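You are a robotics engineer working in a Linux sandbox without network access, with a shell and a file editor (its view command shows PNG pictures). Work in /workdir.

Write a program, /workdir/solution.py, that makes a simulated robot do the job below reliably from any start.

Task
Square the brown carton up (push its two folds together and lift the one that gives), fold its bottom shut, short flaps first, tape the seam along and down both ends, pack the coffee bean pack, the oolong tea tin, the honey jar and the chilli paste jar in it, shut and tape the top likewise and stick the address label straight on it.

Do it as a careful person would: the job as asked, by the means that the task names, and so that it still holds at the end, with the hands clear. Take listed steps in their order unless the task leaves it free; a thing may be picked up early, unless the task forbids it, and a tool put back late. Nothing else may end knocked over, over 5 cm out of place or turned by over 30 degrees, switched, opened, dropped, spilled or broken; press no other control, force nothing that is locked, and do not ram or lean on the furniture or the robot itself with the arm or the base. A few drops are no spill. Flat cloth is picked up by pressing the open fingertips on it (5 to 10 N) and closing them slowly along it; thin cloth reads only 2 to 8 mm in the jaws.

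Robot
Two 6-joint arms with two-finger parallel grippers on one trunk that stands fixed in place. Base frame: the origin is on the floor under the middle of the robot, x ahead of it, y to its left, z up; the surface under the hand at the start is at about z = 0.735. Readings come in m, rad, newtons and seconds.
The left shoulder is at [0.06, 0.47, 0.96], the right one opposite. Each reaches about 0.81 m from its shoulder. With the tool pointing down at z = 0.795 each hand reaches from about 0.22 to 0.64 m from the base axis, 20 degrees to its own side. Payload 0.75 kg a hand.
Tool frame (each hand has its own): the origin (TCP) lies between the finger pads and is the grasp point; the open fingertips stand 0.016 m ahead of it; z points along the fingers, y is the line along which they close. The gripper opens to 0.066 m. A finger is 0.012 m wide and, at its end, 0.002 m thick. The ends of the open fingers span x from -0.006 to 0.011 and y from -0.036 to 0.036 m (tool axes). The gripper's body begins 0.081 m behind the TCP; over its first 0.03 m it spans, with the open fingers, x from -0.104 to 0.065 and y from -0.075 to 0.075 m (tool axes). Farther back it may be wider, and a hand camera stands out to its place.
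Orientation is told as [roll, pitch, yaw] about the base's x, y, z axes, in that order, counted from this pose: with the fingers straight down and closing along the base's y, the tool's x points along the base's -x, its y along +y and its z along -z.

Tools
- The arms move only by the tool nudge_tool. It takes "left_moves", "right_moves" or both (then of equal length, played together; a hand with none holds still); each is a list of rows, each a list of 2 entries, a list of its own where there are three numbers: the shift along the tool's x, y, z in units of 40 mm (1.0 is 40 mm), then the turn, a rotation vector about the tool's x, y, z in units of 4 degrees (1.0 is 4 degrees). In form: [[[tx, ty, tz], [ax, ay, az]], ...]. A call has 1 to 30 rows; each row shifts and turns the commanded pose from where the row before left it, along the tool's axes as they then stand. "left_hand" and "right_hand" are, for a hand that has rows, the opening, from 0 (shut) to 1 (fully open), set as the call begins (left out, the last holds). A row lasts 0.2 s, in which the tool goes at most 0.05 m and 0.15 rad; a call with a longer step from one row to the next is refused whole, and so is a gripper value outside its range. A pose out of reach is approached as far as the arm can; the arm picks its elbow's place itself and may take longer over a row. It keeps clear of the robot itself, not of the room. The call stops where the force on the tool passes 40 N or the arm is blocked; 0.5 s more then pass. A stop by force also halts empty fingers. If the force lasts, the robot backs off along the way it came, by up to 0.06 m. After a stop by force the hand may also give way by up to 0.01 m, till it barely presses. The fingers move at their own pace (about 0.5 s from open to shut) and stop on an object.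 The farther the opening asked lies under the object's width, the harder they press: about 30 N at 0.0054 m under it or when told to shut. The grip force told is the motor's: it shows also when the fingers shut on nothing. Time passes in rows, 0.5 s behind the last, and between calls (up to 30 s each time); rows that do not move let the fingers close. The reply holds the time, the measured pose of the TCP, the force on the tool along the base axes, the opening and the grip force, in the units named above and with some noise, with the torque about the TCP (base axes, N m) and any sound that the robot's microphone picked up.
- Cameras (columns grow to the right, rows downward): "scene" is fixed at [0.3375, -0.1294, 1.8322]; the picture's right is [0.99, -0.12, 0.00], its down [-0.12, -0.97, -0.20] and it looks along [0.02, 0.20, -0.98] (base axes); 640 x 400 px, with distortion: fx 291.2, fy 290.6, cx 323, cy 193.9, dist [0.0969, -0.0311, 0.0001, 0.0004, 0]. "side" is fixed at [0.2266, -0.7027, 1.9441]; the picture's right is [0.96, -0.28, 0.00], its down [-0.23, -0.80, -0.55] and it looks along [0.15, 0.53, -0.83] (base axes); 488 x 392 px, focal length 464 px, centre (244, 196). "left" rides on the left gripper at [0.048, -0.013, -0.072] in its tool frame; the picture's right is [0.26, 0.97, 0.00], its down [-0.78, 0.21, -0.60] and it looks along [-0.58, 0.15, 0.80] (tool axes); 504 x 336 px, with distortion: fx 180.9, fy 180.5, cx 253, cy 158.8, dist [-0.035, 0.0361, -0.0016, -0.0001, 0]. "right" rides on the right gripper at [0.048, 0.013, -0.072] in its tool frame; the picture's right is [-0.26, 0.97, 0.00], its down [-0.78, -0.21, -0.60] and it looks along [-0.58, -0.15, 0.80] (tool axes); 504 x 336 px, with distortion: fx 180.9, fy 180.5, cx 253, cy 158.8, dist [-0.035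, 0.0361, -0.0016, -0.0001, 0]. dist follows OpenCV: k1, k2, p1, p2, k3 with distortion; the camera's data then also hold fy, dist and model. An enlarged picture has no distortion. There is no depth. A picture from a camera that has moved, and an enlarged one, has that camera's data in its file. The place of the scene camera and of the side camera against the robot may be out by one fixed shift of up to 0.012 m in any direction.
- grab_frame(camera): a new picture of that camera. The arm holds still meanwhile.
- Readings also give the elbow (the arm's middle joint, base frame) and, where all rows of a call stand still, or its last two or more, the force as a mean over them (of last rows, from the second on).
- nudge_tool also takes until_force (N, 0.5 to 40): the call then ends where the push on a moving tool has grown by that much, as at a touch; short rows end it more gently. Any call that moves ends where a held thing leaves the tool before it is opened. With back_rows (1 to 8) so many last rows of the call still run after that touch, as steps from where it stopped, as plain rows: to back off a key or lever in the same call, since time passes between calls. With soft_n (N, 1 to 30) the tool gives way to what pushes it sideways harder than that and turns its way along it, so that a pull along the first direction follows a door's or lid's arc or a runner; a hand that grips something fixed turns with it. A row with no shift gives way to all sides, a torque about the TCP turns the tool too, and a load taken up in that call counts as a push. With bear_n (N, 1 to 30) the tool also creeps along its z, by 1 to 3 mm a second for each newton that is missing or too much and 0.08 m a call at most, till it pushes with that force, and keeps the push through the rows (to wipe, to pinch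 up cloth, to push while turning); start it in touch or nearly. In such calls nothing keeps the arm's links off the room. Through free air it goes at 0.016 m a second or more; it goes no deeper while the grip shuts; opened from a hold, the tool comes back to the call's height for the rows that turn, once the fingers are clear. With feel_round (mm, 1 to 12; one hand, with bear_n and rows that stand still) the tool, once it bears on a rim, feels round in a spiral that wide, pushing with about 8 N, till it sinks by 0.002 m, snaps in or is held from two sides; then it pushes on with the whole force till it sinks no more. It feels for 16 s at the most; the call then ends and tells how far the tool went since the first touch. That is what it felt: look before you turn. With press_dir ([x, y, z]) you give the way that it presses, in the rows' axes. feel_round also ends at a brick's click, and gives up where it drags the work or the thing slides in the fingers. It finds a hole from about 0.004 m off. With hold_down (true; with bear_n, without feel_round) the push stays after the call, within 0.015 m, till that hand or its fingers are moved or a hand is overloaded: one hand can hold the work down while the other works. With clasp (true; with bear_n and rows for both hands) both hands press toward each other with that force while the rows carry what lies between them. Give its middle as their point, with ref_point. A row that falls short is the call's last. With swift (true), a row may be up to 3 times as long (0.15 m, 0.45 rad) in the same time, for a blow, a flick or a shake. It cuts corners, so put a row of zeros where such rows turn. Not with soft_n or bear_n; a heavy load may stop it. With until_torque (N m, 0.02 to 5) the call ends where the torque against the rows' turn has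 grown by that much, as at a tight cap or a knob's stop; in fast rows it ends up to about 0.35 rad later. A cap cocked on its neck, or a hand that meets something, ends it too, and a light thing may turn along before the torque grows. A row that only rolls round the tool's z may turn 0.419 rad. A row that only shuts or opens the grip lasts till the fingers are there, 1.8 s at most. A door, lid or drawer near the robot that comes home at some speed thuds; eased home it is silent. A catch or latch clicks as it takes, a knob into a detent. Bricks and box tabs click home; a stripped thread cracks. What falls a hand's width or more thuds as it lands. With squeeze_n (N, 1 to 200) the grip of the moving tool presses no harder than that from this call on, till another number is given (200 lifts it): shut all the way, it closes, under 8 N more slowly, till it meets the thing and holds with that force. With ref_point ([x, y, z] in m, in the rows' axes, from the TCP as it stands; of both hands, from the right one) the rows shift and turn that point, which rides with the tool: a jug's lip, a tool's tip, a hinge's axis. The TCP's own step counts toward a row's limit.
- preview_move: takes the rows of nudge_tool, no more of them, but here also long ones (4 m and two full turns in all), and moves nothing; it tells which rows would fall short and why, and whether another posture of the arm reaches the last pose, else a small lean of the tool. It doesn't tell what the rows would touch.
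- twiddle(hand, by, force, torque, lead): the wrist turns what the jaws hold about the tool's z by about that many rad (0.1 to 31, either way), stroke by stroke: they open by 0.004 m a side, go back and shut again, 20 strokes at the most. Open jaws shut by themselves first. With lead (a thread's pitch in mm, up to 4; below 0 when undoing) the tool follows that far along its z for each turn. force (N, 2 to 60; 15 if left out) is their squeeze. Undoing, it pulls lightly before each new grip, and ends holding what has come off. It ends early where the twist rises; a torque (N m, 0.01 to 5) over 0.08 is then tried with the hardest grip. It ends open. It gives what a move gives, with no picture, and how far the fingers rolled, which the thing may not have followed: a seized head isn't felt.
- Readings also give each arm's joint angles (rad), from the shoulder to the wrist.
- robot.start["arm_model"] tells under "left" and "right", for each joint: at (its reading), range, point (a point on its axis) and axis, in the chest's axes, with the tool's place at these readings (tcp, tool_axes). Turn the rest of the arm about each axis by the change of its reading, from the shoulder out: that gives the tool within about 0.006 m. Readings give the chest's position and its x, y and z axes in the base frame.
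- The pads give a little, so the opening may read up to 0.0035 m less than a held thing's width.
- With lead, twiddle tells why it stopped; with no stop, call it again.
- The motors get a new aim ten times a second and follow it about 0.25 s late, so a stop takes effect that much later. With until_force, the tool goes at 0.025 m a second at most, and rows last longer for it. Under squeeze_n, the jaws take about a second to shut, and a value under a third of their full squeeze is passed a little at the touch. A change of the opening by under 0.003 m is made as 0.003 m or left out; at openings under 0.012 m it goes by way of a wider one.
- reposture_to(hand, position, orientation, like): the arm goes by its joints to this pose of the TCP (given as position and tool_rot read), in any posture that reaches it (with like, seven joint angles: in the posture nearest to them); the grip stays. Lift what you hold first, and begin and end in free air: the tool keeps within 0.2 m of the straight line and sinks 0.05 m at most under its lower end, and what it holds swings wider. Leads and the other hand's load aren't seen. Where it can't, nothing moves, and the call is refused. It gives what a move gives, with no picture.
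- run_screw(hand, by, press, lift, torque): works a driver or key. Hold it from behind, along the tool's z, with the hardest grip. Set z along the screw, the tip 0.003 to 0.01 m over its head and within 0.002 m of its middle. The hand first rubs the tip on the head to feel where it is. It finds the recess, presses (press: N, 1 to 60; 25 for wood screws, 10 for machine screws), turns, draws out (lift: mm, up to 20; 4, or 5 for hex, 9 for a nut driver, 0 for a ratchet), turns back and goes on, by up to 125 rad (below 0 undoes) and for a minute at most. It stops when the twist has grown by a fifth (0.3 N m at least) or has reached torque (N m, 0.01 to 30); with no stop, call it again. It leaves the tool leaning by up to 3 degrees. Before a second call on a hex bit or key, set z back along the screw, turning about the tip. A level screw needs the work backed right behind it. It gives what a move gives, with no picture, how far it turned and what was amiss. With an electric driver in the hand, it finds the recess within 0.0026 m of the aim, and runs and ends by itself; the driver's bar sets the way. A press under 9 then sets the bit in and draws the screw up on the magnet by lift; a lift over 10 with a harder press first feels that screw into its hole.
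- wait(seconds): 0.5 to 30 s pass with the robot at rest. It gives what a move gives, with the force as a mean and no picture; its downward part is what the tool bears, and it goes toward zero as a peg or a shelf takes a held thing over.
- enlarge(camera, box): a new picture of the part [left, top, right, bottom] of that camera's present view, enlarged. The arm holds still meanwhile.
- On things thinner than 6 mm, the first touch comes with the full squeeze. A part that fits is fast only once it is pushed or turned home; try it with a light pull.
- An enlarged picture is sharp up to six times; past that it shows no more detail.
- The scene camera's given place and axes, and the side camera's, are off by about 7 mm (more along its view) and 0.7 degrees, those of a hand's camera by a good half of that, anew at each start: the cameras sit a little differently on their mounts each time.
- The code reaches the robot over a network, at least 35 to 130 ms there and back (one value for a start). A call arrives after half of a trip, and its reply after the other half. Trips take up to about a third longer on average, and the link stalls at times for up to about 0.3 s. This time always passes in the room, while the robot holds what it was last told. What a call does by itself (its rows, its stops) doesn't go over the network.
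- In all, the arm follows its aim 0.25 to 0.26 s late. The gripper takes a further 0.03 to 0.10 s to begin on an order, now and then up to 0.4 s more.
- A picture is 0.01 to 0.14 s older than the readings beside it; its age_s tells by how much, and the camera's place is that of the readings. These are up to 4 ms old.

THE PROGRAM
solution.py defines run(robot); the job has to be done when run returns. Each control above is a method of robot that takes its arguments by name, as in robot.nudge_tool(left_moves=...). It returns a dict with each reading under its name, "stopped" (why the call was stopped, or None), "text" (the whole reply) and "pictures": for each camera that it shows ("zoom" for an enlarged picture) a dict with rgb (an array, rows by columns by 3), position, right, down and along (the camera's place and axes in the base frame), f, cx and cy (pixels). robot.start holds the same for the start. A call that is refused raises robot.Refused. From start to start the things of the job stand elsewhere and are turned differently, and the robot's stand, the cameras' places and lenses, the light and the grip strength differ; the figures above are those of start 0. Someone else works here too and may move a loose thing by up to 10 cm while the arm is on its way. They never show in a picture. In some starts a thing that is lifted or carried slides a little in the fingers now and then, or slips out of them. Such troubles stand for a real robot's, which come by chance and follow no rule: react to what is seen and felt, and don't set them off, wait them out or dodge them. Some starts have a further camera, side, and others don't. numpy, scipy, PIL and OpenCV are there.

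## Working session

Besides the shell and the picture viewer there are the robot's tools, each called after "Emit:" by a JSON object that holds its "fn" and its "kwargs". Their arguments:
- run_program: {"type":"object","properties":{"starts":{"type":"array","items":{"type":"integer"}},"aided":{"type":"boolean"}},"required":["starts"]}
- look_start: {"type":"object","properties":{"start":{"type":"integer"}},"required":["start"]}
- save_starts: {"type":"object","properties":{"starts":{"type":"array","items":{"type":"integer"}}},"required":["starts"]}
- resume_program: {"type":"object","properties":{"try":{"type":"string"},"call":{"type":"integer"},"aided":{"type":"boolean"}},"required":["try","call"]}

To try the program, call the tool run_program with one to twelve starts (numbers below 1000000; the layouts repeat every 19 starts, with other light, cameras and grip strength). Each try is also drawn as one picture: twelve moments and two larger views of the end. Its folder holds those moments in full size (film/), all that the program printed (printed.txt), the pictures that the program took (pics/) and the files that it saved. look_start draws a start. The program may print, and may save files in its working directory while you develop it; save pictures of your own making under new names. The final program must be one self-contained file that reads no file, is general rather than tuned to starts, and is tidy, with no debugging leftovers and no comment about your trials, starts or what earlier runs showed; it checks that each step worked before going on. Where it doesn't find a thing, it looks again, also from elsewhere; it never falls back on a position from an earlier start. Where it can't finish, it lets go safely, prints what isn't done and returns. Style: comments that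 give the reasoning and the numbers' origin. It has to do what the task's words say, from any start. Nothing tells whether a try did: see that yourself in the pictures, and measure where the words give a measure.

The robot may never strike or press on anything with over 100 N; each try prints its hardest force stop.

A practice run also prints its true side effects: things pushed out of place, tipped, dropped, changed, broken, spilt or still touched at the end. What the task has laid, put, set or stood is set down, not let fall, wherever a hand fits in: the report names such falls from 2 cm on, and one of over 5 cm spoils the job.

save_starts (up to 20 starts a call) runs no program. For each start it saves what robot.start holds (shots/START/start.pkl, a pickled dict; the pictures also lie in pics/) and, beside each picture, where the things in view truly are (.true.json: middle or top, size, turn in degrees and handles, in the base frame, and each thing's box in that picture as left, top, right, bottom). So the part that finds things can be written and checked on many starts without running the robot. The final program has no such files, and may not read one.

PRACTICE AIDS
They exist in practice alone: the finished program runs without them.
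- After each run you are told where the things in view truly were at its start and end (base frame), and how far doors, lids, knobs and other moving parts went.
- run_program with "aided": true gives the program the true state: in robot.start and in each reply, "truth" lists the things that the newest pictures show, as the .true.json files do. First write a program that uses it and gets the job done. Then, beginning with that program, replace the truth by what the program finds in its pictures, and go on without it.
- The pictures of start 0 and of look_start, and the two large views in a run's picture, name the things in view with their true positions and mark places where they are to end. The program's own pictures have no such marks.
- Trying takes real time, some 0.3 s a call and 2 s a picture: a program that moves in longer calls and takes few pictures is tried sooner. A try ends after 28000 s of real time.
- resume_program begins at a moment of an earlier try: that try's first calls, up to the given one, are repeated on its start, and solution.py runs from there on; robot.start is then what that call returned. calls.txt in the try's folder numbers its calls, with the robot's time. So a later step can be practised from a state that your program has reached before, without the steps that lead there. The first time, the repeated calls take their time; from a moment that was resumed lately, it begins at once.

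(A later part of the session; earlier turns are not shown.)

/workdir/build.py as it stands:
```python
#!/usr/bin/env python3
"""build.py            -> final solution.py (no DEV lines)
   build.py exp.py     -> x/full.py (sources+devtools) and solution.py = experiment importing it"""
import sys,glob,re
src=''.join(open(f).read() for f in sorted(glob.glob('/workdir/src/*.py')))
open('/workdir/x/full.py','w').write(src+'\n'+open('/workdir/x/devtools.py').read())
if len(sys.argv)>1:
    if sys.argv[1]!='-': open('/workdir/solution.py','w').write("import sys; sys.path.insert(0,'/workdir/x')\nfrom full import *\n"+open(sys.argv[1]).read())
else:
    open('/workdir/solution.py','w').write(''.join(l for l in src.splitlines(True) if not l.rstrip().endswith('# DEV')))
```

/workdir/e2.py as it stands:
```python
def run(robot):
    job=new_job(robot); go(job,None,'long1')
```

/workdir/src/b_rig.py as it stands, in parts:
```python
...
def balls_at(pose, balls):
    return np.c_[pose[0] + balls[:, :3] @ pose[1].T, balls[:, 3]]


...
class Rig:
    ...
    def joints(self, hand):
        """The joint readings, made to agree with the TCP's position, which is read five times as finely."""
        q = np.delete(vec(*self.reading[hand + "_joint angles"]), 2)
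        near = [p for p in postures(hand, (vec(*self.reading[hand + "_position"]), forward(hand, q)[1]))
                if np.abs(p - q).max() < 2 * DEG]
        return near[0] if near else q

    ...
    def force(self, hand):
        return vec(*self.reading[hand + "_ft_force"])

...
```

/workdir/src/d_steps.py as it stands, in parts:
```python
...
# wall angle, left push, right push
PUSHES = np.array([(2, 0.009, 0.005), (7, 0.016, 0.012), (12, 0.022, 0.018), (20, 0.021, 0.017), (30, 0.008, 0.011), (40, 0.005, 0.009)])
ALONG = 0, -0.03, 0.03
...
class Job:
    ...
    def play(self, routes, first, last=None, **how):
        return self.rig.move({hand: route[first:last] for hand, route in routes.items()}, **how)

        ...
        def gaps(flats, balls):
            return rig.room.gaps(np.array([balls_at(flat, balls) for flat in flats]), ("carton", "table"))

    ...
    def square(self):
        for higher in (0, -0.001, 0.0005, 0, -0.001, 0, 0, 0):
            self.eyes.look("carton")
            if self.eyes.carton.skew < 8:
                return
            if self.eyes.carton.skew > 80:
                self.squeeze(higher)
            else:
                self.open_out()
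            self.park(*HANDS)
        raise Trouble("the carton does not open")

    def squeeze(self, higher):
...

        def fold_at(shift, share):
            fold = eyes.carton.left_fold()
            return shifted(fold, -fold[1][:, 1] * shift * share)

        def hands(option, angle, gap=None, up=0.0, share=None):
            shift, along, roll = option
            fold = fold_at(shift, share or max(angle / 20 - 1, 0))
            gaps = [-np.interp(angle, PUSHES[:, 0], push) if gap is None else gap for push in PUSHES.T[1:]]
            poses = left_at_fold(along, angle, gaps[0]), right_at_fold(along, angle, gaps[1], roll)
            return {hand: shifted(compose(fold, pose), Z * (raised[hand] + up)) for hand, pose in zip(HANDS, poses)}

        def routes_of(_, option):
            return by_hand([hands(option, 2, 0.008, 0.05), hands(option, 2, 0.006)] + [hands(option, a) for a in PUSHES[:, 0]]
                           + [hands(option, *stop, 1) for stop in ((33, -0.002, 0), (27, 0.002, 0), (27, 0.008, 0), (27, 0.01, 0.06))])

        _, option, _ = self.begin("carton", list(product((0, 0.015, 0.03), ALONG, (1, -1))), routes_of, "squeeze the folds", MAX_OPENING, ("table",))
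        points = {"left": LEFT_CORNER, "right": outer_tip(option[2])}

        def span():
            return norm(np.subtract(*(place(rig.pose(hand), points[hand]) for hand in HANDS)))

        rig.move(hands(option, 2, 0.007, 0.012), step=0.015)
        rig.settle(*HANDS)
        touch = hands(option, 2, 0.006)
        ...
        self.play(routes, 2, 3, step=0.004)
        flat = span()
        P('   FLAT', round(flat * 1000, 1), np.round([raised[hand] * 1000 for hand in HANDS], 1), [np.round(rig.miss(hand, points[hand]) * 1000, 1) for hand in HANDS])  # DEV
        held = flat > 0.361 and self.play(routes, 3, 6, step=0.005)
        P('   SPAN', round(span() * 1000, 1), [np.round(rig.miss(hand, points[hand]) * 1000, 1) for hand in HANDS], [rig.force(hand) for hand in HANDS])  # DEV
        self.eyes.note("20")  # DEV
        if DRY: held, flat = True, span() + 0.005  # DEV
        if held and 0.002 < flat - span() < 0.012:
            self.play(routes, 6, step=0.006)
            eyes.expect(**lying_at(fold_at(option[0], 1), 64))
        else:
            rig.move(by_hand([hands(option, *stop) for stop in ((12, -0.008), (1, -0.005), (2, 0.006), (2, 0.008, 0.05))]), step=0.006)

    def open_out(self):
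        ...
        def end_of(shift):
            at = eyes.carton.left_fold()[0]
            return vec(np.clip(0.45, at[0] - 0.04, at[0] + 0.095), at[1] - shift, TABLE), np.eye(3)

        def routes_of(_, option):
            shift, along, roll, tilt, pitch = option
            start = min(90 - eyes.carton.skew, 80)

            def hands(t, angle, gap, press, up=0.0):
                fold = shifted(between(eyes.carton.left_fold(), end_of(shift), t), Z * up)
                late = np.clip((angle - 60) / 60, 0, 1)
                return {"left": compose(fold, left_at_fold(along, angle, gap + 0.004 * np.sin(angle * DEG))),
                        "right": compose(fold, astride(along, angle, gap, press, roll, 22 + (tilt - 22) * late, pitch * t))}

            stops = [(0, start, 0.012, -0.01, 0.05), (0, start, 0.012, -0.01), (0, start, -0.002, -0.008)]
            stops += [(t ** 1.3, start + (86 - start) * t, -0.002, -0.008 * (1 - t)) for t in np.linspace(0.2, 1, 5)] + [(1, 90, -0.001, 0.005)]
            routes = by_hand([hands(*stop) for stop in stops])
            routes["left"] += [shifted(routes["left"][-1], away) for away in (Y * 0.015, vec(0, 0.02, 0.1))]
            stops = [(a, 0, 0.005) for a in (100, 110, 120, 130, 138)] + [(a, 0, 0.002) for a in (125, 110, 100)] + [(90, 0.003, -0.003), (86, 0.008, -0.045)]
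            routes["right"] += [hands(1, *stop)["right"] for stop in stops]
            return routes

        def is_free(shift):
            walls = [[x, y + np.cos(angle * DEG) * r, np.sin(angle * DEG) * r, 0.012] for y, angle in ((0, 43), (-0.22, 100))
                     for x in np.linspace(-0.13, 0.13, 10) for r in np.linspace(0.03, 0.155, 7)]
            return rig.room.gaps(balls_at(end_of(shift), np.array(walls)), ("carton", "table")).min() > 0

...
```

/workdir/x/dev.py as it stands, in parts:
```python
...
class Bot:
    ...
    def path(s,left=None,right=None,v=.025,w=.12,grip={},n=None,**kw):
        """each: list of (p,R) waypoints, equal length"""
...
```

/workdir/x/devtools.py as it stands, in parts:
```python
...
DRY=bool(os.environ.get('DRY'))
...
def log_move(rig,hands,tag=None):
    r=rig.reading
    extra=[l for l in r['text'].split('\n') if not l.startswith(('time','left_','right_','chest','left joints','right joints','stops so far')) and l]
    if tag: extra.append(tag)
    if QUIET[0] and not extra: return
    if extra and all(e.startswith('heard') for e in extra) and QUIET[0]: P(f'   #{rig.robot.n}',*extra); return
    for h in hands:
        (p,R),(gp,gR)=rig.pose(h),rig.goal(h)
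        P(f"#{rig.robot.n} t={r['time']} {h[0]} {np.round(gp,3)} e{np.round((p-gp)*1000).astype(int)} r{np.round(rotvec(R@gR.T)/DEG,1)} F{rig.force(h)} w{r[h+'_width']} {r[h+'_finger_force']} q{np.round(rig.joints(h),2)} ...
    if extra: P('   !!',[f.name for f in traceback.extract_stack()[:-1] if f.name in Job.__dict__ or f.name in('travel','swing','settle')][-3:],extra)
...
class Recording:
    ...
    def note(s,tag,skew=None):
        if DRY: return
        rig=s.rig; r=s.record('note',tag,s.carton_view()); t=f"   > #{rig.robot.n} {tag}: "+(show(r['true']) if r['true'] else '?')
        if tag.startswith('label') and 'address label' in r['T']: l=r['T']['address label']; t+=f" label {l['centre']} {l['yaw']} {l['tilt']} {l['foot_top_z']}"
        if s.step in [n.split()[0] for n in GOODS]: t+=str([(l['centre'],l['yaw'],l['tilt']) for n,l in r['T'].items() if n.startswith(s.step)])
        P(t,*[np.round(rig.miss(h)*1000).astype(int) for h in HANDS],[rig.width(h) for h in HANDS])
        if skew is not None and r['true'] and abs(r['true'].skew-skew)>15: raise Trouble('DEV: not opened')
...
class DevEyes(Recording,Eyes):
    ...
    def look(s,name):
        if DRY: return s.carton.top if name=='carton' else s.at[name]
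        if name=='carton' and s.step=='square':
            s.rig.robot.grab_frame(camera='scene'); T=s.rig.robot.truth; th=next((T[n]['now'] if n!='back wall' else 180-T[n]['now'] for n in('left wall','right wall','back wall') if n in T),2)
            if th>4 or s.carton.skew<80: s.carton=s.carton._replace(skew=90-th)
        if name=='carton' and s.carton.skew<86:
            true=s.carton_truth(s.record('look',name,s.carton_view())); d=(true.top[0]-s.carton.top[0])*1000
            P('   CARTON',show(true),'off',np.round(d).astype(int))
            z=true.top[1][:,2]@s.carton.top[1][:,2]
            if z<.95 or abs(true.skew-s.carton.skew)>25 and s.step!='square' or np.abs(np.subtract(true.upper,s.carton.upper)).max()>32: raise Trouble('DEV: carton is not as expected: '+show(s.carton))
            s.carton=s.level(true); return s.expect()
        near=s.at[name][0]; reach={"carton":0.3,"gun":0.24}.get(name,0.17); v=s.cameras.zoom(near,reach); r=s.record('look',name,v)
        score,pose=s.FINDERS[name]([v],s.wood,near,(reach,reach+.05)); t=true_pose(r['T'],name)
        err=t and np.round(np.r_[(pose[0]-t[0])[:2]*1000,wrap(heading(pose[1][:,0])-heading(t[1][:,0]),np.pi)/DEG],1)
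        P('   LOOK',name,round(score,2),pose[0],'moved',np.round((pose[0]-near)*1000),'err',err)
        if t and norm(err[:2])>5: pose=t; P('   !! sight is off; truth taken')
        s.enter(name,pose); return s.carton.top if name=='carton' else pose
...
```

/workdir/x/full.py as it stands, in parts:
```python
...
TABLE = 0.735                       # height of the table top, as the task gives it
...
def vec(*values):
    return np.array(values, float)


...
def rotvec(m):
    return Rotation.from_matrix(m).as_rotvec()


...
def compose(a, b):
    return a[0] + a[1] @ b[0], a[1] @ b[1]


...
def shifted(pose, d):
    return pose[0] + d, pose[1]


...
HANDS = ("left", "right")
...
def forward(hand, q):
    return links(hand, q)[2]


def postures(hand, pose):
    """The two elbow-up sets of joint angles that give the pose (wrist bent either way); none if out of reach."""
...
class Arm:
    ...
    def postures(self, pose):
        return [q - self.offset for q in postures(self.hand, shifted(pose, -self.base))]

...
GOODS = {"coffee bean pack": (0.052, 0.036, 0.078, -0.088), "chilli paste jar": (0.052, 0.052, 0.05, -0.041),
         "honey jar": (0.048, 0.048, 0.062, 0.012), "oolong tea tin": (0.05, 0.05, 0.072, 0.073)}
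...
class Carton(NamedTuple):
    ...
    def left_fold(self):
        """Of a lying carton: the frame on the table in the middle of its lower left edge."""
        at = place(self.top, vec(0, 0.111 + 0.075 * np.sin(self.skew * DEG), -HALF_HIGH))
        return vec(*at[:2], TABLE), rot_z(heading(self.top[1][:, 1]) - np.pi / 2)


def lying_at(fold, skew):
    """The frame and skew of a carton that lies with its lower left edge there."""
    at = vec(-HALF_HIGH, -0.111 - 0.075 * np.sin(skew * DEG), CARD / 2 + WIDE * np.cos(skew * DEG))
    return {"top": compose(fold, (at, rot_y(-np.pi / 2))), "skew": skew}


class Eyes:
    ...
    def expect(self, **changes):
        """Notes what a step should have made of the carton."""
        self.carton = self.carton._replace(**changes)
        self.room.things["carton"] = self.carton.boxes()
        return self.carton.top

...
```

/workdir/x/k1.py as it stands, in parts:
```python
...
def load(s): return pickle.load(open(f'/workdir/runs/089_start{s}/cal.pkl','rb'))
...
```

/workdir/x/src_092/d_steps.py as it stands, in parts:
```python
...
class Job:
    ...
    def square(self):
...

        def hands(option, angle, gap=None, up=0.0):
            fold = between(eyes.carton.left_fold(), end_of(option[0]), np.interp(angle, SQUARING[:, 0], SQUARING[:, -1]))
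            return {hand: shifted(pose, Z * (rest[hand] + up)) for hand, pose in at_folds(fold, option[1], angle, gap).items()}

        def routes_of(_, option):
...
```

```bash
cd /workdir && python3 - <<'EOF'
p='src/d_steps.py'; s=open(p).read()
s=s.replace("(30, 0.008, 0.011), (40, 0.005, 0.009)])","(30, 0.008, 0.011), (45, 0.004, 0.009), (60, 0.002, 0.008)])")
s=s.replace('''        def fold_at(shift, share):
            fold = eyes.carton.left_fold()
            return shifted(fold, -fold[1][:, 1] * shift * share)

        def hands(option, angle, gap=None, up=0.0, share=None):
            shift, along, roll = option
            fold = fold_at(shift, share or max(angle / 20 - 1, 0))
''','''        def hands(option, angle, gap=None, up=0.0):
            shift, along, roll = option
            fold = shifted(eyes.carton.left_fold(), -Y * shift * max(angle - 25, 0) / 35)
''')
s=s.replace('''            return {hand: shifted(compose(fold, pose), Z * (raised[hand] + up)) for hand, pose in zip(HANDS, poses)}
''','''            poses = shifted(poses[0], Z * 0.25 * max(-gaps[0] - 0.008, 0)), poses[1]
            return {hand: shifted(compose(fold, pose), Z * (raised[hand] + up)) for hand, pose in zip(HANDS, poses)}
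''')
s=s.replace('''[hands(option, *stop, 1) for stop in ((33, -0.002, 0), (27, 0.002, 0), (27, 0.008, 0), (27, 0.01, 0.06))])''',
'''[hands(option, *stop) for stop in ((45, -0.005), (30, -0.005), (20, -0.004), (20, 0.008), (20, 0.01, 0.06))])''')
s=s.replace("list(product((0, 0.015, 0.03), ALONG, (1, -1)))","list(product((0, 0.03, 0.06, 0.09), ALONG, (1, -1)))")
s=s.replace('''            self.play(routes, 6, step=0.006)
            eyes.expect(**lying_at(fold_at(option[0], 1), 64))''','''            self.play(routes, 6, 9, step=0.006)
            self.eyes.note("60")  # DEV
            self.play(routes, 9, step=0.008)
            eyes.expect(**lying_at(eyes.carton.left_fold(), 72))''')
s=s.replace('''            start = min(90 - eyes.carton.skew, 80)''','''            start = np.clip(87 - eyes.carton.skew, 10, 80)''')
s=s.replace('''            stops = [(0, start, 0.012, -0.01, 0.05), (0, start, 0.012, -0.01), (0, start, -0.002, -0.008)]
            stops += [(t ** 1.3, start + (86 - start) * t, -0.002, -0.008 * (1 - t)) for t in np.linspace(0.2, 1, 5)] + [(1, 90, -0.001, 0.005)]''',
'''            stops = [(0, start, 0.012, 0, 0.05), (0, start, 0.012, 0), (0, start, -0.005, -0.004)]
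            stops += [(t ** 1.5, start + (86 - start) * t, 0.002 * t - 0.005, -0.006 * (1 - t)) for t in np.linspace(0.2, 1, 5)] + [(1, 90, -0.001, 0.005)]''')
s=s.replace("if self.eyes.carton.skew > 80:","if self.eyes.carton.skew > 83:")
open(p,'w').write(s)
p='x/devtools.py'; s=open(p).read()
s=s.replace('''    r=rig.reading
    extra=''','''    r=rig.reading
    if not DRY and not r['stopped'] and 'out of reach' not in r['text']:
        with open('moves.pkl','ab') as f:
            for h in hands: a=rig.arms[h]; pickle.dump((h,a.command,rig.joints(h),a.goal,a.way,rig.force(h),vec(*r[h+'_ft_torque']),len(a.load)),f)
    extra=''')
s=s.replace("if name=='carton' and s.carton.skew<86:","if name=='carton' and s.carton.skew<84:")
open(p,'w').write(s)
EOF
./build.py e2.py && LAST=carry1 WHY=e ./dry 2 3 6 8 10 12 13 15 18 16; grep -h "CHOICE \(sq\|open\)" /tmp/dry/{2,6,8,10,12,13,15,18}/log.txt | cut -c1-100
```

```text
WHY stand the carton up -9.03 (14, 0.3, -24) | left no track [-0.05, -0.15, -0.1, 0.14, 0.28, 0.34, 0.22, 0.01, -9, -9, -9, 0.04, 0.12, 0.01] | right no track [0.26, 0.37, 0.34, 0.29, 0.36, 0.31, 0.55, 0.81, 0.94, 0.91, 0.78, 0.84, 0.88, 0.87]
TROUBLE up1 there is no room or reach to stand the carton up
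layout 3 sim 108 s cpu 3 s stand the carton up -0.4 None
layout 2 sim 228 s cpu 4 s squeeze the folds 0.95; open the carton out 0.95; take the far flap 0.8
layout 8 sim 232 s cpu 2 s 
layout 6 sim 227 s cpu 4 s slide the flat carton 0.8; open the carton out 0.92
layout 10 sim 201 s cpu 1 s 
layout 12 sim 200 s cpu 1 s 
layout 13 sim 205 s cpu 1 s fold the near flap 0.67
layout 15 sim 226 s cpu 2 s 
layout 16 sim 227 s cpu 2 s 
layout 18 sim 224 s cpu 4 s open the carton out 0.72
   CHOICE squeeze the folds 0.95 (0, -0.03, 1)
   CHOICE open the carton out 0.95 ((0.09), -0.03, 1, 18, 25)
   CHOICE squeeze the folds 1.0 (0.03, -0.03, 1)
   CHOICE open the carton out 0.92 ((0.12), -0.03, 1, 18, 25)
   CHOICE squeeze the folds 1.0 (0, 0, 1)
   CHOICE open the carton out 1.0 ((0.12), 0, 1, 18, 25)
   CHOICE squeeze the folds 1.0 (0, -0.03, 1)
   CHOICE open the carton out 1.0 ((0.12), -0.03, 1, 18, 25)
   CHOICE squeeze the folds 1.0 (0.06, -0.03, 1)
   CHOICE open the carton out 1.0 ((0.12), 0, 1, 30, 25)
   CHOICE squeeze the folds 1.0 (0.03, -0.03, 1)
   CHOICE open the carton out 1.0 ((0.12), -0.03, 1, 30, 25)
   CHOICE squeeze the folds 1.0 (0, -0.03, 1)
   CHOICE open the carton out 1.0 ((0.12), -0.03, 1, 18, 25)
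   CHOICE squeeze the folds 1.0 (0.03, -0.03, 1)
   CHOICE open the carton out 0.72 ((0.12), -0.03, 1, 18, 25)
```

```bash
cd /workdir && grep -h "CHOICE \(sq\|open\)\|SLIDE" /tmp/dry/3/log.txt; python3 - <<'EOF'
import sys; sys.path.insert(0,'x')
from full import *
for s in range(19):
    things,at,corner,carton=pickle.load(open(f'x/lay/{s}.pkl','rb'))
    print(s,'A',np.round(carton.left_fold()[0][:2],3),'gun',np.round(at['gun'][0][:2],2),'goods',[tuple(np.round(at[n][0][:2],2).tolist()) for n in GOODS if at[n][0][1]==min(at[m][0][1] for m in GOODS)],'label',np.round(at['label'][0][:2],2),'edge',round(corner[0],2))
EOF
```

```text
   SLIDE [ 0. 10.  0.] 6 [0.012]
   CHOICE squeeze the folds 1.0 (0, -0.03, 1)
   CHOICE open the carton out 1.0 ((0.12), -0.03, 1, 18, 25)
0 A [0.431 0.199] gun [ 0.51 -0.23] goods [(0.39, 0.39)] label [ 0.46 -0.39] edge 0.29
1 A [0.362 0.143] gun [ 0.46 -0.28] goods [(0.41, 0.34)] label [ 0.38 -0.45] edge 0.21
2 A [0.433 0.201] gun [ 0.49 -0.23] goods [(0.44, 0.29)] label [ 0.44 -0.39] edge 0.27
3 A [0.376 0.116] gun [ 0.45 -0.31] goods [(0.43, 0.21)] label [ 0.4  -0.47] edge 0.22
4 A [0.355 0.157] gun [ 0.43 -0.27] goods [(0.38, 0.27)] label [ 0.39 -0.44] edge 0.21
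5 A [0.456 0.192] gun [ 0.53 -0.25] goods [(0.46, 0.36)] label [ 0.46 -0.4 ] edge 0.29
6 A [0.45  0.344] gun [ 0.51 -0.08] goods [(0.4, 0.42)] label [ 0.45 -0.25] edge 0.28
7 A [0.378 0.244] gun [ 0.47 -0.18] goods [(0.42, 0.41)] label [ 0.41 -0.35] edge 0.24
8 A [0.371 0.294] gun [ 0.43 -0.15] goods [(0.37, 0.37)] label [ 0.38 -0.3 ] edge 0.21
9 A [0.484 0.139] gun [ 0.56 -0.31] goods [(0.5, 0.28)] label [ 0.52 -0.48] edge 0.34
10 A [0.429 0.291] gun [ 0.5  -0.16] goods [(0.42, 0.48)] label [ 0.43 -0.3 ] edge 0.26
11 A [0.487 0.122] gun [ 0.53 -0.32] goods [(0.52, 0.29)] label [ 0.48 -0.47] edge 0.32
12 A [0.471 0.336] gun [ 0.51 -0.12] goods [(0.48, 0.48)] label [ 0.47 -0.28] edge 0.3
13 A [0.391 0.371] gun [ 0.46 -0.08] goods [(0.41, 0.53)] label [ 0.4  -0.24] edge 0.23
14 A [0.408 0.196] gun [ 0.48 -0.23] goods [(0.5, 0.4)] label [ 0.42 -0.39] edge 0.25
15 A [0.441 0.279] gun [ 0.51 -0.16] goods [(0.47, 0.36)] label [ 0.46 -0.32] edge 0.29
16 A [0.415 0.248] gun [ 0.47 -0.18] goods [(0.45, 0.34)] label [ 0.44 -0.33] edge 0.26
17 A [0.438 0.197] gun [ 0.48 -0.23] goods [(0.34, 0.33)] label [ 0.44 -0.4 ] edge 0.26
18 A [0.355 0.284] gun [ 0.46 -0.14] goods [(0.37, 0.43)] label [ 0.41 -0.3 ] edge 0.24
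```

```bash
cd /workdir && python3 - <<'EOF'
p='src/d_steps.py'; s=open(p).read()
s=s.replace('''            return rig.room.gaps(balls_at(end_of(shift), np.array(walls)), ("carton", "table")).min() > 0''','''            return end_of(shift)[0][1] > 0.03 and rig.room.gaps(balls_at(end_of(shift), np.array(walls)), ("carton", "table")).min() > 0''')
open(p,'w').write(s)
EOF
./build.py e2.py && WHY=carton ./dry 3 4 9 11 1; grep -h "CHOICE \(sq\|open\)" /tmp/dry/{3,4,9,11,1}/log.txt | cut -c1-100
```

```text
WHY stand the carton up 0.28 (27, 0.32, -24) | left slack 0.15 @20/28 [0.9 0.9 0.5 0.6 1.7 0.8]platfo 3@0 b17 | right slack 0.12 @3/28 [ 1.   0.4  2.6 -2.   1.   2.9]platfo 3@0 b17
layout 3 sim 230 s cpu 3 s open the carton out 0.78; stand the carton up 0.28; take the far flap 0.8
layout 4 sim 235 s cpu 4 s open the carton out 0.91; take the far flap 0.8
layout 9 sim 227 s cpu 2 s 
layout 11 sim 226 s cpu 2 s take the far flap 0.8
layout 1 sim 201 s cpu 1 s 
   CHOICE squeeze the folds 1.0 (0, -0.03, 1)
   CHOICE open the carton out 0.78 ((0.09), -0.03, 1, 18, 25)
   CHOICE squeeze the folds 1.0 (0.03, 0.03, 1)
   CHOICE open the carton out 0.91 ((0.105), 0.03, 1, 18, 25)
   CHOICE squeeze the folds 1.0 (0, 0, 1)
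   CHOICE open the carton out 1.0 ((0.03), 0, 1, 18, 25)
   CHOICE squeeze the folds 1.0 (0, -0.03, 1)
   CHOICE open the carton out 1.0 ((0.03), -0.03, 1, 18, 25)
   CHOICE squeeze the folds 1.0 (0, -0.03, 1)
   CHOICE open the carton out 1.0 ((0.015), -0.03, 1, 18, 25)
```

```bash
cd /workdir && python3 - <<'EOF'
p='src/d_steps.py'; s=open(p).read()
s=s.replace('''return vec(np.clip(0.45, at[0] - 0.04, at[0] + 0.095), at[1] - shift, TABLE), np.eye(3)''','''return vec(np.clip(0.462 - 0.05 * (at[1] - shift), at[0] - 0.04, at[0] + 0.105), at[1] - shift, TABLE), np.eye(3)''')
open(p,'w').write(s)
EOF
./build.py e2.py && WHY=carton ./dry 3 6 13 12
```

```text
WHY stand the carton up 0.60 (27, 0.32, -24) | left slack 0.14 @18/28 [0.9 0.9 0.5 0.4 1.7 0.9]platfo 10@3 b19 | right slack 0.13 @3/28 [ 1.   0.4  2.6 -2.1  1.   2.9]platfo 10@3 b19
layout 3 sim 232 s cpu 3 s open the carton out 0.7; stand the carton up 0.6; take the far flap 0.8
layout 6 sim 225 s cpu 3 s slide the flat carton 0.8; open the carton out 0.9
layout 13 sim 204 s cpu 1 s fold the near flap 0.67
layout 12 sim 199 s cpu 1 s 
```

Emit:
{"fn": "run_program", "kwargs": {"starts": [3,13,6,9], "aided": true}}

```text
start 3: the program ran to its end; ended at 416 s after 252 calls; force stops 2, the hardest at 40 N; side effects: none; picture: runs/094_start3/film.png
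truly, at the start (base frame, m): brown carton middle [0.373, 0.016, 0.737], turned -91.0 degrees; coffee bean pack middle [0.516, 0.232, 0.779], turned -172.0 degrees; brown carton inside top [0.329, 0.017, 0.813], turned -91.0 degrees; oolong tea tin middle [0.427, 0.219, 0.776], turned -172.0 degrees; honey jar middle [0.503, 0.321, 0.771], turned -172.0 degrees; chilli paste jar middle [0.414, 0.308, 0.765], turned -172.0 degrees; address label middle [0.394, -0.456, 0.81], turned -90.0 degrees; brown carton back wall middle [0.37, -0.133, 0.746], turned to 178.0 degrees (shut 90.0, open 0.0); brown carton back bottom flap middle [0.282, -0.132, 0.746], turned to 0.0 degrees (shut 90.0, open 0.0); brown carton left wall middle [0.374, 0.051, 0.743], turned to 2.0 degrees (shut 90.0, open 0.0); brown carton front bottom flap middle [0.285, 0.018, 0.737], turned to 0.0 degrees (shut 90.0, open 0.0); brown carton back top flap middle [0.459, -0.135, 0.746], turned to 0.0 degrees (shut 90.0, open 0.0); brown carton left bottom flap middle [0.289, 0.053, 0.743], turned to 0.0 degrees (shut 90.0, open 0.0); brown carton front top flap middle [0.462, 0.015, 0.737], turned to 0.0 degrees (shut 90.0, open 0.0); brown carton left top flap middle [0.459, 0.05, 0.743], turned to 0.0 degrees (shut 90.0, open 0.0); flat produce tray middle [0.465, 0.27, 0.742], turned -172.0 degrees
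truly, at the end (base frame, m): brown carton middle [0.389, 0.003, 0.737], turned -90.0 degrees; coffee bean pack middle [0.516, 0.232, 0.779], turned -172.0 degrees; brown carton inside top [0.344, 0.003, 0.813], turned -90.0 degrees; oolong tea tin middle [0.427, 0.219, 0.776], turned -172.0 degrees; honey jar middle [0.503, 0.321, 0.771], turned -172.0 degrees; chilli paste jar middle [0.414, 0.308, 0.765], turned -172.0 degrees; address label middle [0.394, -0.456, 0.81], turned -90.0 degrees
truly, parts that move: brown carton back wall turns from 90 (shut) to 0 (open) degrees: 178 at the start, 119.8 to 178 on the way, 162.2 at the end; brown carton back bottom flap turns from 90 (shut) to 0 (open) degrees: 0 at the start, 0 to 0 on the way, 0 at the end; brown carton left wall turns from 90 (shut) to 0 (open) degrees: 2 at the start, 2 to 60.2 on the way, 17.8 at the end; brown carton front bottom flap turns from 90 (shut) to 0 (open) degrees: 0 at the start, 0 to 0.1 on the way, 0.1 at the end; brown carton back top flap turns from 90 (shut) to 0 (open) degrees: 0 at the start, 0 to 0 on the way, 0 at the end; brown carton left bottom flap turns from 90 (shut) to 0 (open) degrees: 0 at the start, 0 to 0 on the way, 0 at the end; brown carton front top flap turns from 90 (shut) to 0 (open) degrees: 0 at the start, 0 to 0.4 on the way, 0.4 at the end; brown carton left top flap turns from 90 (shut) to 0 (open) degrees: 0 at the start, 0 to 0 on the way, 0 at the end

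start 13: the program ran to its end; ended at 363 s after 217 calls; force stops 0; side effects: none; picture: runs/094_start13/film.png
truly, at the start (base frame, m): brown carton middle [0.378, 0.239, 0.737], turned -93.0 degrees; coffee bean pack middle [0.33, 0.616, 0.779], turned -11.0 degrees; brown carton inside top [0.334, 0.241, 0.813], turned -93.0 degrees; oolong tea tin middle [0.419, 0.599, 0.776], turned -11.0 degrees; honey jar middle [0.313, 0.527, 0.771], turned -11.0 degrees; chilli paste jar middle [0.402, 0.51, 0.765], turned -11.0 degrees; address label middle [0.394, -0.256, 0.81], turned -90.0 degrees; brown carton back wall middle [0.371, 0.089, 0.746], turned to 178.0 degrees (shut 90.0, open 0.0); red tape gun middle [0.422, -0.106, 0.764], turned -2.0 degrees; brown carton back bottom flap middle [0.282, 0.093, 0.746], turned to 0.0 degrees (shut 90.0, open 0.0); brown carton back top flap middle [0.46, 0.085, 0.746], turned to 0.0 degrees (shut 90.0, open 0.0); label feeder middle [0.42, -0.256, 0.772], turned -90.0 degrees; brown carton front bottom flap middle [0.289, 0.243, 0.737], turned to 0.0 degrees (shut 90.0, open 0.0); flat produce tray middle [0.366, 0.563, 0.742], turned -11.0 degrees; brown carton front top flap middle [0.467, 0.234, 0.737], turned to 0.0 degrees (shut 90.0, open 0.0); brown carton left wall middle [0.38, 0.274, 0.743], turned to 2.0 degrees (shut 90.0, open 0.0)
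truly, at the end (base frame, m): brown carton middle [0.376, 0.218, 0.737], turned -95.0 degrees; coffee bean pack middle [0.33, 0.616, 0.779], turned -11.0 degrees; brown carton inside top [0.332, 0.221, 0.813], turned -95.0 degrees; oolong tea tin middle [0.419, 0.599, 0.776], turned -11.0 degrees; honey jar middle [0.313, 0.527, 0.771], turned -11.0 degrees; chilli paste jar middle [0.402, 0.51, 0.765], turned -11.0 degrees; address label middle [0.394, -0.256, 0.81], turned -90.0 degrees
truly, parts that move: brown carton back wall turns from 90 (shut) to 0 (open) degrees: 178 at the start, 121.2 to 178 on the way, 161.6 at the end; brown carton back bottom flap turns from 90 (shut) to 0 (open) degrees: 0 at the start, 0 to 0 on the way, 0 at the end; brown carton back top flap turns from 90 (shut) to 0 (open) degrees: 0 at the start, 0 to 0 on the way, 0 at the end; brown carton front bottom flap turns from 90 (shut) to 0 (open) degrees: 0 at the start, 0 to 0 on the way, 0 at the end; brown carton front top flap turns from 90 (shut) to 0 (open) degrees: 0 at the start, 0 to 0 on the way, 0 at the end; brown carton left wall turns from 90 (shut) to 0 (open) degrees: 2 at the start, 2 to 58.8 on the way, 18.4 at the end; brown carton left bottom flap turns from 90 (shut) to 0 (open) degrees: 0 at the start, 0 to 0 on the way, 0 at the end; brown carton left top flap turns from 90 (shut) to 0 (open) degrees: 0 at the start, 0 to 0 on the way, 0 at the end

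start 6: the program ran to its end; ended at 191 s after 102 calls; force stops 0; side effects: none; picture: runs/094_start6/film.png
truly, at the start (base frame, m): brown carton middle [0.445, 0.229, 0.737], turned -90.0 degrees; coffee bean pack middle [0.482, 0.45, 0.779], turned -158.0 degrees; brown carton inside top [0.4, 0.229, 0.813], turned -90.0 degrees; oolong tea tin middle [0.399, 0.417, 0.776], turned -158.0 degrees; honey jar middle [0.449, 0.533, 0.771], turned -158.0 degrees; chilli paste jar middle [0.366, 0.5, 0.765], turned -158.0 degrees; address label middle [0.444, -0.256, 0.81], turned -90.0 degrees; flat produce tray middle [0.424, 0.475, 0.742], turned -158.0 degrees; label feeder middle [0.47, -0.256, 0.772], turned -90.0 degrees; brown carton left bottom flap middle [0.36, 0.264, 0.743], turned to 0.0 degrees (shut 90.0, open 0.0); brown carton left wall middle [0.445, 0.264, 0.743], turned to 2.0 degrees (shut 90.0, open 0.0); brown carton front bottom flap middle [0.356, 0.229, 0.737], turned to 0.0 degrees (shut 90.0, open 0.0); brown carton left top flap middle [0.53, 0.264, 0.743], turned to 0.0 degrees (shut 90.0, open 0.0)
truly, at the end (base frame, m): brown carton middle [0.373, 0.178, 0.737], turned -74.0 degrees; coffee bean pack middle [0.482, 0.45, 0.779], turned -158.0 degrees; brown carton inside top [0.331, 0.165, 0.813], turned -74.0 degrees; oolong tea tin middle [0.399, 0.417, 0.776], turned -158.0 degrees; honey jar middle [0.449, 0.533, 0.771], turned -158.0 degrees; chilli paste jar middle [0.366, 0.5, 0.765], turned -158.0 degrees; address label middle [0.444, -0.256, 0.81], turned -90.0 degrees
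truly, parts that move: brown carton left bottom flap turns from 90 (shut) to 0 (open) degrees: 0 at the start, 0 to 0 on the way, 0 at the end; brown carton left wall turns from 90 (shut) to 0 (open) degrees: 2 at the start, 2 to 2 on the way, 2 at the end; brown carton front bottom flap turns from 90 (shut) to 0 (open) degrees: 0 at the start, 0 to 0 on the way, 0 at the end; brown carton left top flap turns from 90 (shut) to 0 (open) degrees: 0 at the start, 0 to 0 on the way, 0 at the end; brown carton front top flap turns from 90 (shut) to 0 (open) degrees: 0 at the start, 0 to 0 on the way, 0 at the end; brown carton back wall turns from 90 (shut) to 0 (open) degrees: 178 at the start, 178 to 178 on the way, 178 at the end; brown carton back bottom flap turns from 90 (shut) to 0 (open) degrees: 0 at the start, 0 to 0 on the way, 0 at the end; brown carton back top flap turns from 90 (shut) to 0 (open) degrees: 0 at the start, 0 to 0 on the way, 0 at the end

start 9: the program ran to its end; ended at 386 s after 226 calls; force stops 0; side effects: none; picture: runs/094_start9/film.png
truly, at the start (base frame, m): brown carton middle [0.475, 0.043, 0.737], turned -84.0 degrees; coffee bean pack middle [0.486, 0.291, 0.779], turned 117.0 degrees; brown carton inside top [0.431, 0.038, 0.813], turned -84.0 degrees; oolong tea tin middle [0.445, 0.371, 0.776], turned 117.0 degrees; honey jar middle [0.566, 0.332, 0.771], turned 117.0 degrees; chilli paste jar middle [0.525, 0.412, 0.765], turned 117.0 degrees; address label middle [0.494, -0.456, 0.81], turned -90.0 degrees; flat produce tray middle [0.505, 0.351, 0.742], turned 117.0 degrees; brown carton left bottom flap middle [0.387, 0.069, 0.743], turned to 0.0 degrees (shut 90.0, open 0.0); brown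 carton left wall middle [0.472, 0.078, 0.743], turned to 2.0 degrees (shut 90.0, open 0.0); brown carton back bottom flap middle [0.402, -0.116, 0.746], turned to 0.0 degrees (shut 90.0, open 0.0); brown carton left top flap middle [0.556, 0.086, 0.743], turned to 0.0 degrees (shut 90.0, open 0.0); brown carton front bottom flap middle [0.387, 0.034, 0.737], turned to 0.0 degrees (shut 90.0, open 0.0); brown carton front top flap middle [0.564, 0.052, 0.737], turned to 0.0 degrees (shut 90.0, open 0.0); brown carton back wall middle [0.491, -0.106, 0.746], turned to 178.0 degrees (shut 90.0, open 0.0); brown carton back top flap middle [0.579, -0.097, 0.746], turned to 0.0 degrees (shut 90.0, open 0.0)
truly, at the end (base frame, m): brown carton middle [0.494, 0.027, 0.737], turned -93.0 degrees; coffee bean pack middle [0.486, 0.291, 0.779], turned 117.0 degrees; brown carton inside top [0.449, 0.029, 0.813], turned -93.0 degrees; oolong tea tin middle [0.445, 0.371, 0.776], turned 117.0 degrees; honey jar middle [0.566, 0.332, 0.771], turned 117.0 degrees; chilli paste jar middle [0.525, 0.412, 0.765], turned 117.0 degrees; address label middle [0.494, -0.456, 0.81], turned -90.0 degrees
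truly, parts that move: brown carton left bottom flap turns from 90 (shut) to 0 (open) degrees: 0 at the start, 0 to 0 on the way, 0 at the end; brown carton left wall turns from 90 (shut) to 0 (open) degrees: 2 at the start, 2 to 57.5 on the way, 18.4 at the end; brown carton back bottom flap turns from 90 (shut) to 0 (open) degrees: 0 at the start, 0 to 0 on the way, 0 at the end; brown carton left top flap turns from 90 (shut) to 0 (open) degrees: 0 at the start, 0 to 0 on the way, 0 at the end; brown carton front bottom flap turns from 90 (shut) to 0 (open) degrees: 0 at the start, 0 to 0 on the way, 0 at the end; brown carton front top flap turns from 90 (shut) to 0 (open) degrees: 0 at the start, 0 to 0.2 on the way, 0.2 at the end; brown carton back wall turns from 90 (shut) to 0 (open) degrees: 178 at the start, 122.5 to 178 on the way, 161.6 at the end; brown carton back top flap turns from 90 (shut) to 0 (open) degrees: 0 at the start, 0 to 0 on the way, 0 at the end
```

```bash
cd /workdir && cat > S <<'EOF'
#!/bin/bash
# S RUN FROMSTEP N start... : condensed logs
r=$1; f=$2; n=$3; shift 3
for s in "$@"; do echo == $s; sed -n "/STEP $f/,\$p" runs/${r}_start$s/log.txt | grep -v "^CK\|CHOICE.* 1.0 \|LOOK${X:+\|$X}" | sed 's/up \[0 0 0 0\] low \[0 0 0 0\]//; s/low \[0 0 0 0\]//; s/array//g; s/  */ /g; s/\[ /[/g; s/(\[/[/g; s/\])/]/g' | cut -c1-${C:-160} | head -$n; done
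EOF
chmod +x S; ./S 094 square 26 3 13 6 9
```

```text
== 3
STEP square
 FLAT 367.7 [-0. -0.8] [[3.6, 0.9, 4.1], [0.8, -9.1, -1.4]]
#43 t=67.6 l [0.315 0.096 0.77 ] e[5 11 1] r[0.9 1. 2. ] F[-2. 3.5 6. ] w0.0653 0.2 q[0.75 0.55 1.96 0.98 0.58 -0.75]
#43 t=67.6 r [0.355 -0.19 0.808] e[6 -28 -28] r[-1.8 0.8 -0.5] F[0.4 -0.8 1. ] w0.0659 1.1 q[0.59 0.43 2.03 0.4 0.6 0.27]
 !! ['square', 'squeeze', 'play'] ['stopped in row 8 (left hand): the force on the tool passed its limit at 40 N (the readings are from after the stop); the com
 SPAN 367.6 [[0., 0., 0.], [0., 0., 0.]] [[-2. , 3.5, 6. ], [0.4, -0.8, 1. ]]
 > #44 20: [0.33 -0.065 0.75 ] yaw 3.9 tilt 90 skew 88 [0 0 0] [0 0 0] [0.0653, 0.0659]
 FLAT 367.8 [0.2 -1.9] [[0.7, 2.4, 3.5], [2.7, -7.4, -0.5]]
#66 t=106.4 l [0.317 0.093 0.77 ] e[3 12 1] r[0.9 1. 1.8] F[-2.5 4.7 9.1] w0.0651 0.1 q[0.75 0.55 1.95 0.97 0.58 -0.74]
#66 t=106.4 r [0.357 -0.194 0.807] e[8 -27 -27] r[-2.1 0.4 -0.1] F[2. -1.2 0.4] w0.0659 0.9 q[0.58 0.43 2.02 0.39 0.61 0.27]
 !! ['square', 'squeeze', 'play'] ['stopped in row 8 (left hand): the force on the tool passed its limit at 40 N (the readings are from after the stop); the com
 SPAN 367.7 [[0., 0., 0.], [0., 0., 0.]] [[-2.5, 4.7, 9.1], [2. , -1.2, 0.4]]
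 > #67 20: [0.332 -0.068 0.75 ] yaw 4.0 tilt 90 skew 88 [0 0 0] [0 0 0] [0.0651, 0.0659]
 FLAT 367.9 [-0.3 -0.2] [[-1.3, 3.6, 1.1], [1.1, -6.3, -1.6]]
 SPAN 363.4 [[1.9, 13.9, -1.9], [7.2, -21.1, -4. ]] [[-5.7, 22.1, 10.9], [0.8, -20.9, 1.8]]
 > #88 20: [0.335 -0.065 0.761] yaw 3.4 tilt 91 skew 73 [3 13 -2] [8 -21 -5] [0.0659, 0.0661]
 > #90 60: [0.333 -0.083 0.803] yaw 2.5 tilt 90 skew 32 [3 7 -3] [4 -4 1] [0.0657, 0.0659]
 !! sight is off; truth taken
 !! sight is off; truth taken
 !! MOVED carton [0.024 0.014]
 CARTON [0.332 -0.061 0.763] yaw 2.7 tilt 91 skew 71 off [-1 4 24]
 FLAT 365.0 [-0.1 -0.6] [[3.5, 1.9, 4. ], [0.6, -5.4, -0.5]]
 SPAN 358.3 [[5. , 13. , 0.6], [6.2, -17.1, -1.2]] [[-4.4, 22. , 15.4], [-2. , -21.9, 4.1]]
 > #120 20: [0.338 -0.065 0.767] yaw 2.2 tilt 91 skew 68 [6 12 1] [6 -17 -2] [0.0659, 0.0661]
 > #122 60: [0.335 -0.086 0.809] yaw 1.1 tilt 90 skew 34 [3 4 -3] [2 -3 -1] [0.0657, 0.0659]
 !! sight is off; truth taken
== 13
STEP square
 FLAT 360.6 [-0.3 -1.9] [[3. , 3.3, 1.3], [2.5, 0.7, 4.7]]
 SPAN 360.6 [[3. , 3.3, 1.3], [2.5, 0.7, 4.7]] [[-2.3, 5.4, 2.7], [-4. , -8.3, 8.5]]
 > #32 20: [0.325 0.164 0.743] yaw -3.1 tilt 90 skew 88 [3 3 1] [3 1 5] [0.066, 0.066]
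 FLAT 366.3 [-0.4 -2.8] [[5.4, 3.2, 1.4], [3.5, -5. , 0.8]]
 SPAN 363.3 [[8.3, 15.6, -1.5], [8. , -20.7, -11.9]] [[0.6, 18. , 1.5], [-2.9, -18.9, -0.8]]
 > #52 20: [0.331 0.16 0.757] yaw -2.7 tilt 90 skew 76 [9 14 -2] [8 -20 -14] [0.066, 0.0661]
 > #54 60: [0.329 0.198 0.804] yaw -2.2 tilt 90 skew 31 [1 4 -2] [6 -5 2] [0.066, 0.066]
 !! sight is off; truth taken
 !! sight is off; truth taken
 !! MOVED carton [0.025 0.008]
 CARTON [0.325 0.165 0.764] yaw -3.4 tilt 90 skew 71 off [0 4 25]
 FLAT 362.8 [-0.6 -1.4] [[5.1, 1.8, 1.9], [2. , -2.9, -2.3]]
 SPAN 355.2 [[9. , 14.9, -1.4], [10.6, -11.8, 0.8]] [[3.2, 16.9, 0.1], [-2.4, -16. , 2.8]]
 > #81 20: [0.333 0.164 0.769] yaw -2.3 tilt 91 skew 67 [10 13 -2] [10 -12 0] [0.066, 0.0661]
 > #83 60: [0.329 0.199 0.811] yaw -3.6 tilt 89 skew 34 [2 2 0] [2 -4 -2] [0.066, 0.066]
 !! sight is off; truth taken
 !! sight is off; truth taken
 !! MOVED carton [0.024 0.008]
 CARTON [0.325 0.163 0.763] yaw -3.5 tilt 90 skew 72 off [0 3 24]
 FLAT 363.7 [-0.3 -1.9] [[5.2, 1.9, 2.2], [0.8, -3.6, -2.5]]
 SPAN 355.2 [[8.3, 15.4, -1.6], [11. , -11.3, 2.3]] [[1.5, 16.3, -2.3], [-1.4, -16.2, 2.7]]
 > #107 20: [0.333 0.162 0.769] yaw -2.2 tilt 91 skew 66 [9 14 -2] [11 -11 2] [0.066, 0.0661]
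 > #109 60: [0.329 0.196 0.811] yaw -3.3 tilt 89 skew 34 [1 3 -1] [3 -4 -1] [0.066, 0.066]
 !! sight is off; truth taken
 !! sight is off; truth taken
== 6
STEP square
 CHOICE squeeze the folds 0.98 (0, -0.03, 1)
 FLAT 362.4 [-1.9 -1.3] [[2.3, 4.5, 1.3], [2.1, -0.1, 3.8]]
 SPAN 326.6 [[2.8, -0. , 1.5], [-0.9, 1.2, 0.1]] [[1. , 0.6, -2. ], [-0.4, -0.5, -2.6]]
 > #69 20: [0.345 0.107 0.741] yaw 12.7 tilt 91 skew 88 [3 0 1] [-1 1 0] [0.0659, 0.0659]
 CHOICE squeeze the folds -0.18 (0, -0.03, 1)
 FLAT 364.6 [-1.4 -2.8] [[0.7, 5.7, 1. ], [3. , -0.7, 5.1]]
 SPAN 328.6 [[0.9, 1.5, 0.9], [-0.2, 1.1, 0.2]] [[1.1, -0.3, 0.1], [-0.9, -0.8, -2.3]]
 > #93 20: [0.351 0.089 0.741] yaw 14.8 tilt 91 skew 88 [1 1 1] [0 1 0] [0.0659, 0.0659]
 CHOICE squeeze the folds -0.4 None
WHY squeeze the folds -0.85 (0, -0.03, 1) | right slack 0.39 @3/21 gun -10@2 b7
TROUBLE square there is no room or reach to squeeze the folds
 > #102 trouble: ? [5 -2 -3] [3 2 -5] [0.0659, 0.0659]
== 9
STEP square
 CHOICE squeeze the folds 0.92 (0, -0.03, 1)
 FLAT 367.0 [-0.1 -1.1] [[1.7, 2.4, 3.7], [3.3, -6.6, 0.4]]
 SPAN 366.1 [[6.5, 13.3, 1. ], [10.7, -25. , -4.4]] [[-3.6, 14.9, 9.9], [-0.7, -16.8, -1.2]]
 > #50 20: [0.428 -0.041 0.76 ] yaw 3.8 tilt 90 skew 88 [7 12 1] [11 -25 -5] [0.0659, 0.0659]
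 CHOICE squeeze the folds 0.93 (0, -0.03, 1)
 FLAT 367.5 [-0.1 -2.3] [[1.5, 4.4, 1. ], [1.5, -5.2, -1.3]]
 SPAN 366.1 [[6.2, 15. , -2.1], [8.6, -23.2, -4.5]] [[0. , 13.1, 9.2], [-0.4, -16. , -1.4]]
 > #70 20: [0.43 -0.039 0.761] yaw 3.4 tilt 90 skew 88 [7 14 -2] [9 -23 -6] [0.0659, 0.0659]
 CHOICE squeeze the folds 0.83 (0, -0.03, 1)
 FLAT 367.1 [-0.2 -0.8] [[1.3, 3.1, 1.3], [2.8, -5.9, 0.5]]
 SPAN 362.8 [[6. , 13.6, -1.8], [8.3, -21. , -2.9]] [[0.8, 11.3, 8. ], [-0.3, -14.5, -0.1]]
 > #88 20: [0.431 -0.038 0.761] yaw 3.1 tilt 90 skew 74 [7 13 -2] [9 -21 -4] [0.0659, 0.0659]
 > #90 60: [0.426 0.001 0.803] yaw 3.6 tilt 90 skew 32 [0 4 -2] [5 -7 0] [0.0656, 0.0659]
 !! sight is off; truth taken
 !! sight is off; truth taken
 CHOICE squeeze the folds 0.63 (0, -0.03, 1)
 !! MOVED carton [0.025 0.007]
 CARTON [0.426 -0.032 0.764] yaw 2.2 tilt 90 skew 71 off [0 4 24]
 CHOICE squeeze the folds 0.66 (0, -0.03, 1)
 FLAT 364.8 [-0.1 -1.3] [[0.3, 2.9, 1.3], [-0.4, -4. , -1. ]]
 SPAN 356.5 [[5. , 12.6, -2. ], [9.3, -15. , 2. ]] [[0.2, 8.8, 7. ], [-1.7, -10.4, 0.4]]
 > #115 20: [0.434 -0.035 0.769] yaw 2.0 tilt 90 skew 67 [6 12 -2] [10 -15 2] [0.0659, 0.0659]
 > #117 60: [0.428 0.003 0.808] yaw 1.2 tilt 89 skew 34 [0 4 -3] [5 -6 -1] [0.0659, 0.0659]
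 !! sight is off; truth taken
 !! sight is off; truth taken
```

```bash
cd /workdir && cat > x/k16.py <<'EOF'
import sys; sys.path.insert(0,'x')
from full import *
def jac(h,q):
    p,R=forward(h,q); J=np.zeros((6,6))
    for j in range(6):
        d=np.zeros(6); d[j]=1e-5; p2,R2=forward(h,q+d); J[:3,j]=(p2-p)/1e-5; J[3:,j]=rotvec(R2@R.T)/1e-5
    return J
for run in sys.argv[1:]:
    D=[]
    with open(f'runs/{run}/moves.pkl','rb') as f:
        while True:
            try: D.append(pickle.load(f))
            except EOFError: break
    for hand in HANDS:
        A=[];T=[];W=[]
        for h,cmd,q,goal,way,F,Tq,load in D:
            if h!=hand: continue
            qc=min(postures(h,cmd),key=lambda p:np.abs(p-q).sum(),default=None)
            if qc is None or abs(q[4])<.25: continue
            A.append(q-qc); T.append(jac(h,q).T@np.r_[F,Tq]); W.append(q-goal)
        A,T,W=map(np.array,(A,T,W)); out=''
        for j in range(6):
            c=np.polyfit(A[:,j],T[:,j],1); c2=np.polyfit(W[:,j],T[:,j],1)
            out+=f' | {c[0]:.0f} {c[1]:.2f} r{np.std(np.polyval(c,A[:,j])-T[:,j]):.2f} s{T[:,j].std():.2f}'
        print(run,hand[0],len(A),out)
EOF
python3 x/k16.py 094_start3 094_start13 094_start9 094_start6
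```

```text
094_start3 l 114  | 75 -0.02 r0.88 s1.10 | 67 -0.54 r1.12 s1.65 | 59 0.52 r1.18 s1.33 | 18 -0.21 r0.29 s0.35 | 29 0.42 r0.62 s0.66 | 7 0.08 r0.11 s0.15
094_start3 r 123  | 84 -0.10 r0.95 s1.34 | 35 -0.20 r0.84 s1.09 | 76 0.28 r1.11 s1.35 | 39 -0.47 r0.33 s0.48 | 44 0.25 r0.66 s0.75 | 4 0.02 r0.08 s0.09
094_start13 l 96  | 126 -0.07 r0.83 s1.41 | 47 -0.18 r0.90 s1.20 | 45 0.39 r0.57 s0.70 | 25 -0.09 r0.30 s0.41 | 88 0.07 r0.61 s0.89 | 6 -0.00 r0.08 s0.11
094_start13 r 92  | 45 -0.23 r0.91 s1.03 | 23 0.40 r0.81 s0.95 | 71 -0.11 r1.07 s1.36 | 24 -0.15 r0.28 s0.36 | 30 0.76 r0.91 s0.94 | 2 -0.01 r0.06 s0.06
094_start9 l 103  | 71 -0.32 r1.03 s1.22 | 45 -0.63 r1.11 s1.41 | 34 0.49 r0.71 s0.80 | 17 -0.15 r0.25 s0.31 | 19 0.36 r0.65 s0.66 | 4 0.02 r0.07 s0.09
094_start9 r 101  | 99 0.17 r0.89 s1.41 | 32 0.10 r0.76 s0.94 | 90 -0.17 r0.78 s1.19 | 47 -0.58 r0.30 s0.52 | 27 0.49 r0.66 s0.67 | 2 0.01 r0.06 s0.06
094_start6 l 45  | 73 0.21 r0.42 s0.64 | 47 -0.48 r1.33 s1.48 | 88 0.20 r1.27 s1.63 | 7 -0.09 r0.26 s0.28 | 30 0.15 r0.54 s0.55 | 3 0.00 r0.08 s0.09
094_start6 r 51  | 15 -0.02 r0.46 s0.47 | 10 -0.07 r0.96 s0.98 | 67 0.15 r0.92 s1.30 | 3 -0.02 r0.14 s0.14 | -20 0.13 r0.77 s0.78 | 0 -0.00 r0.03 s0.03
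```

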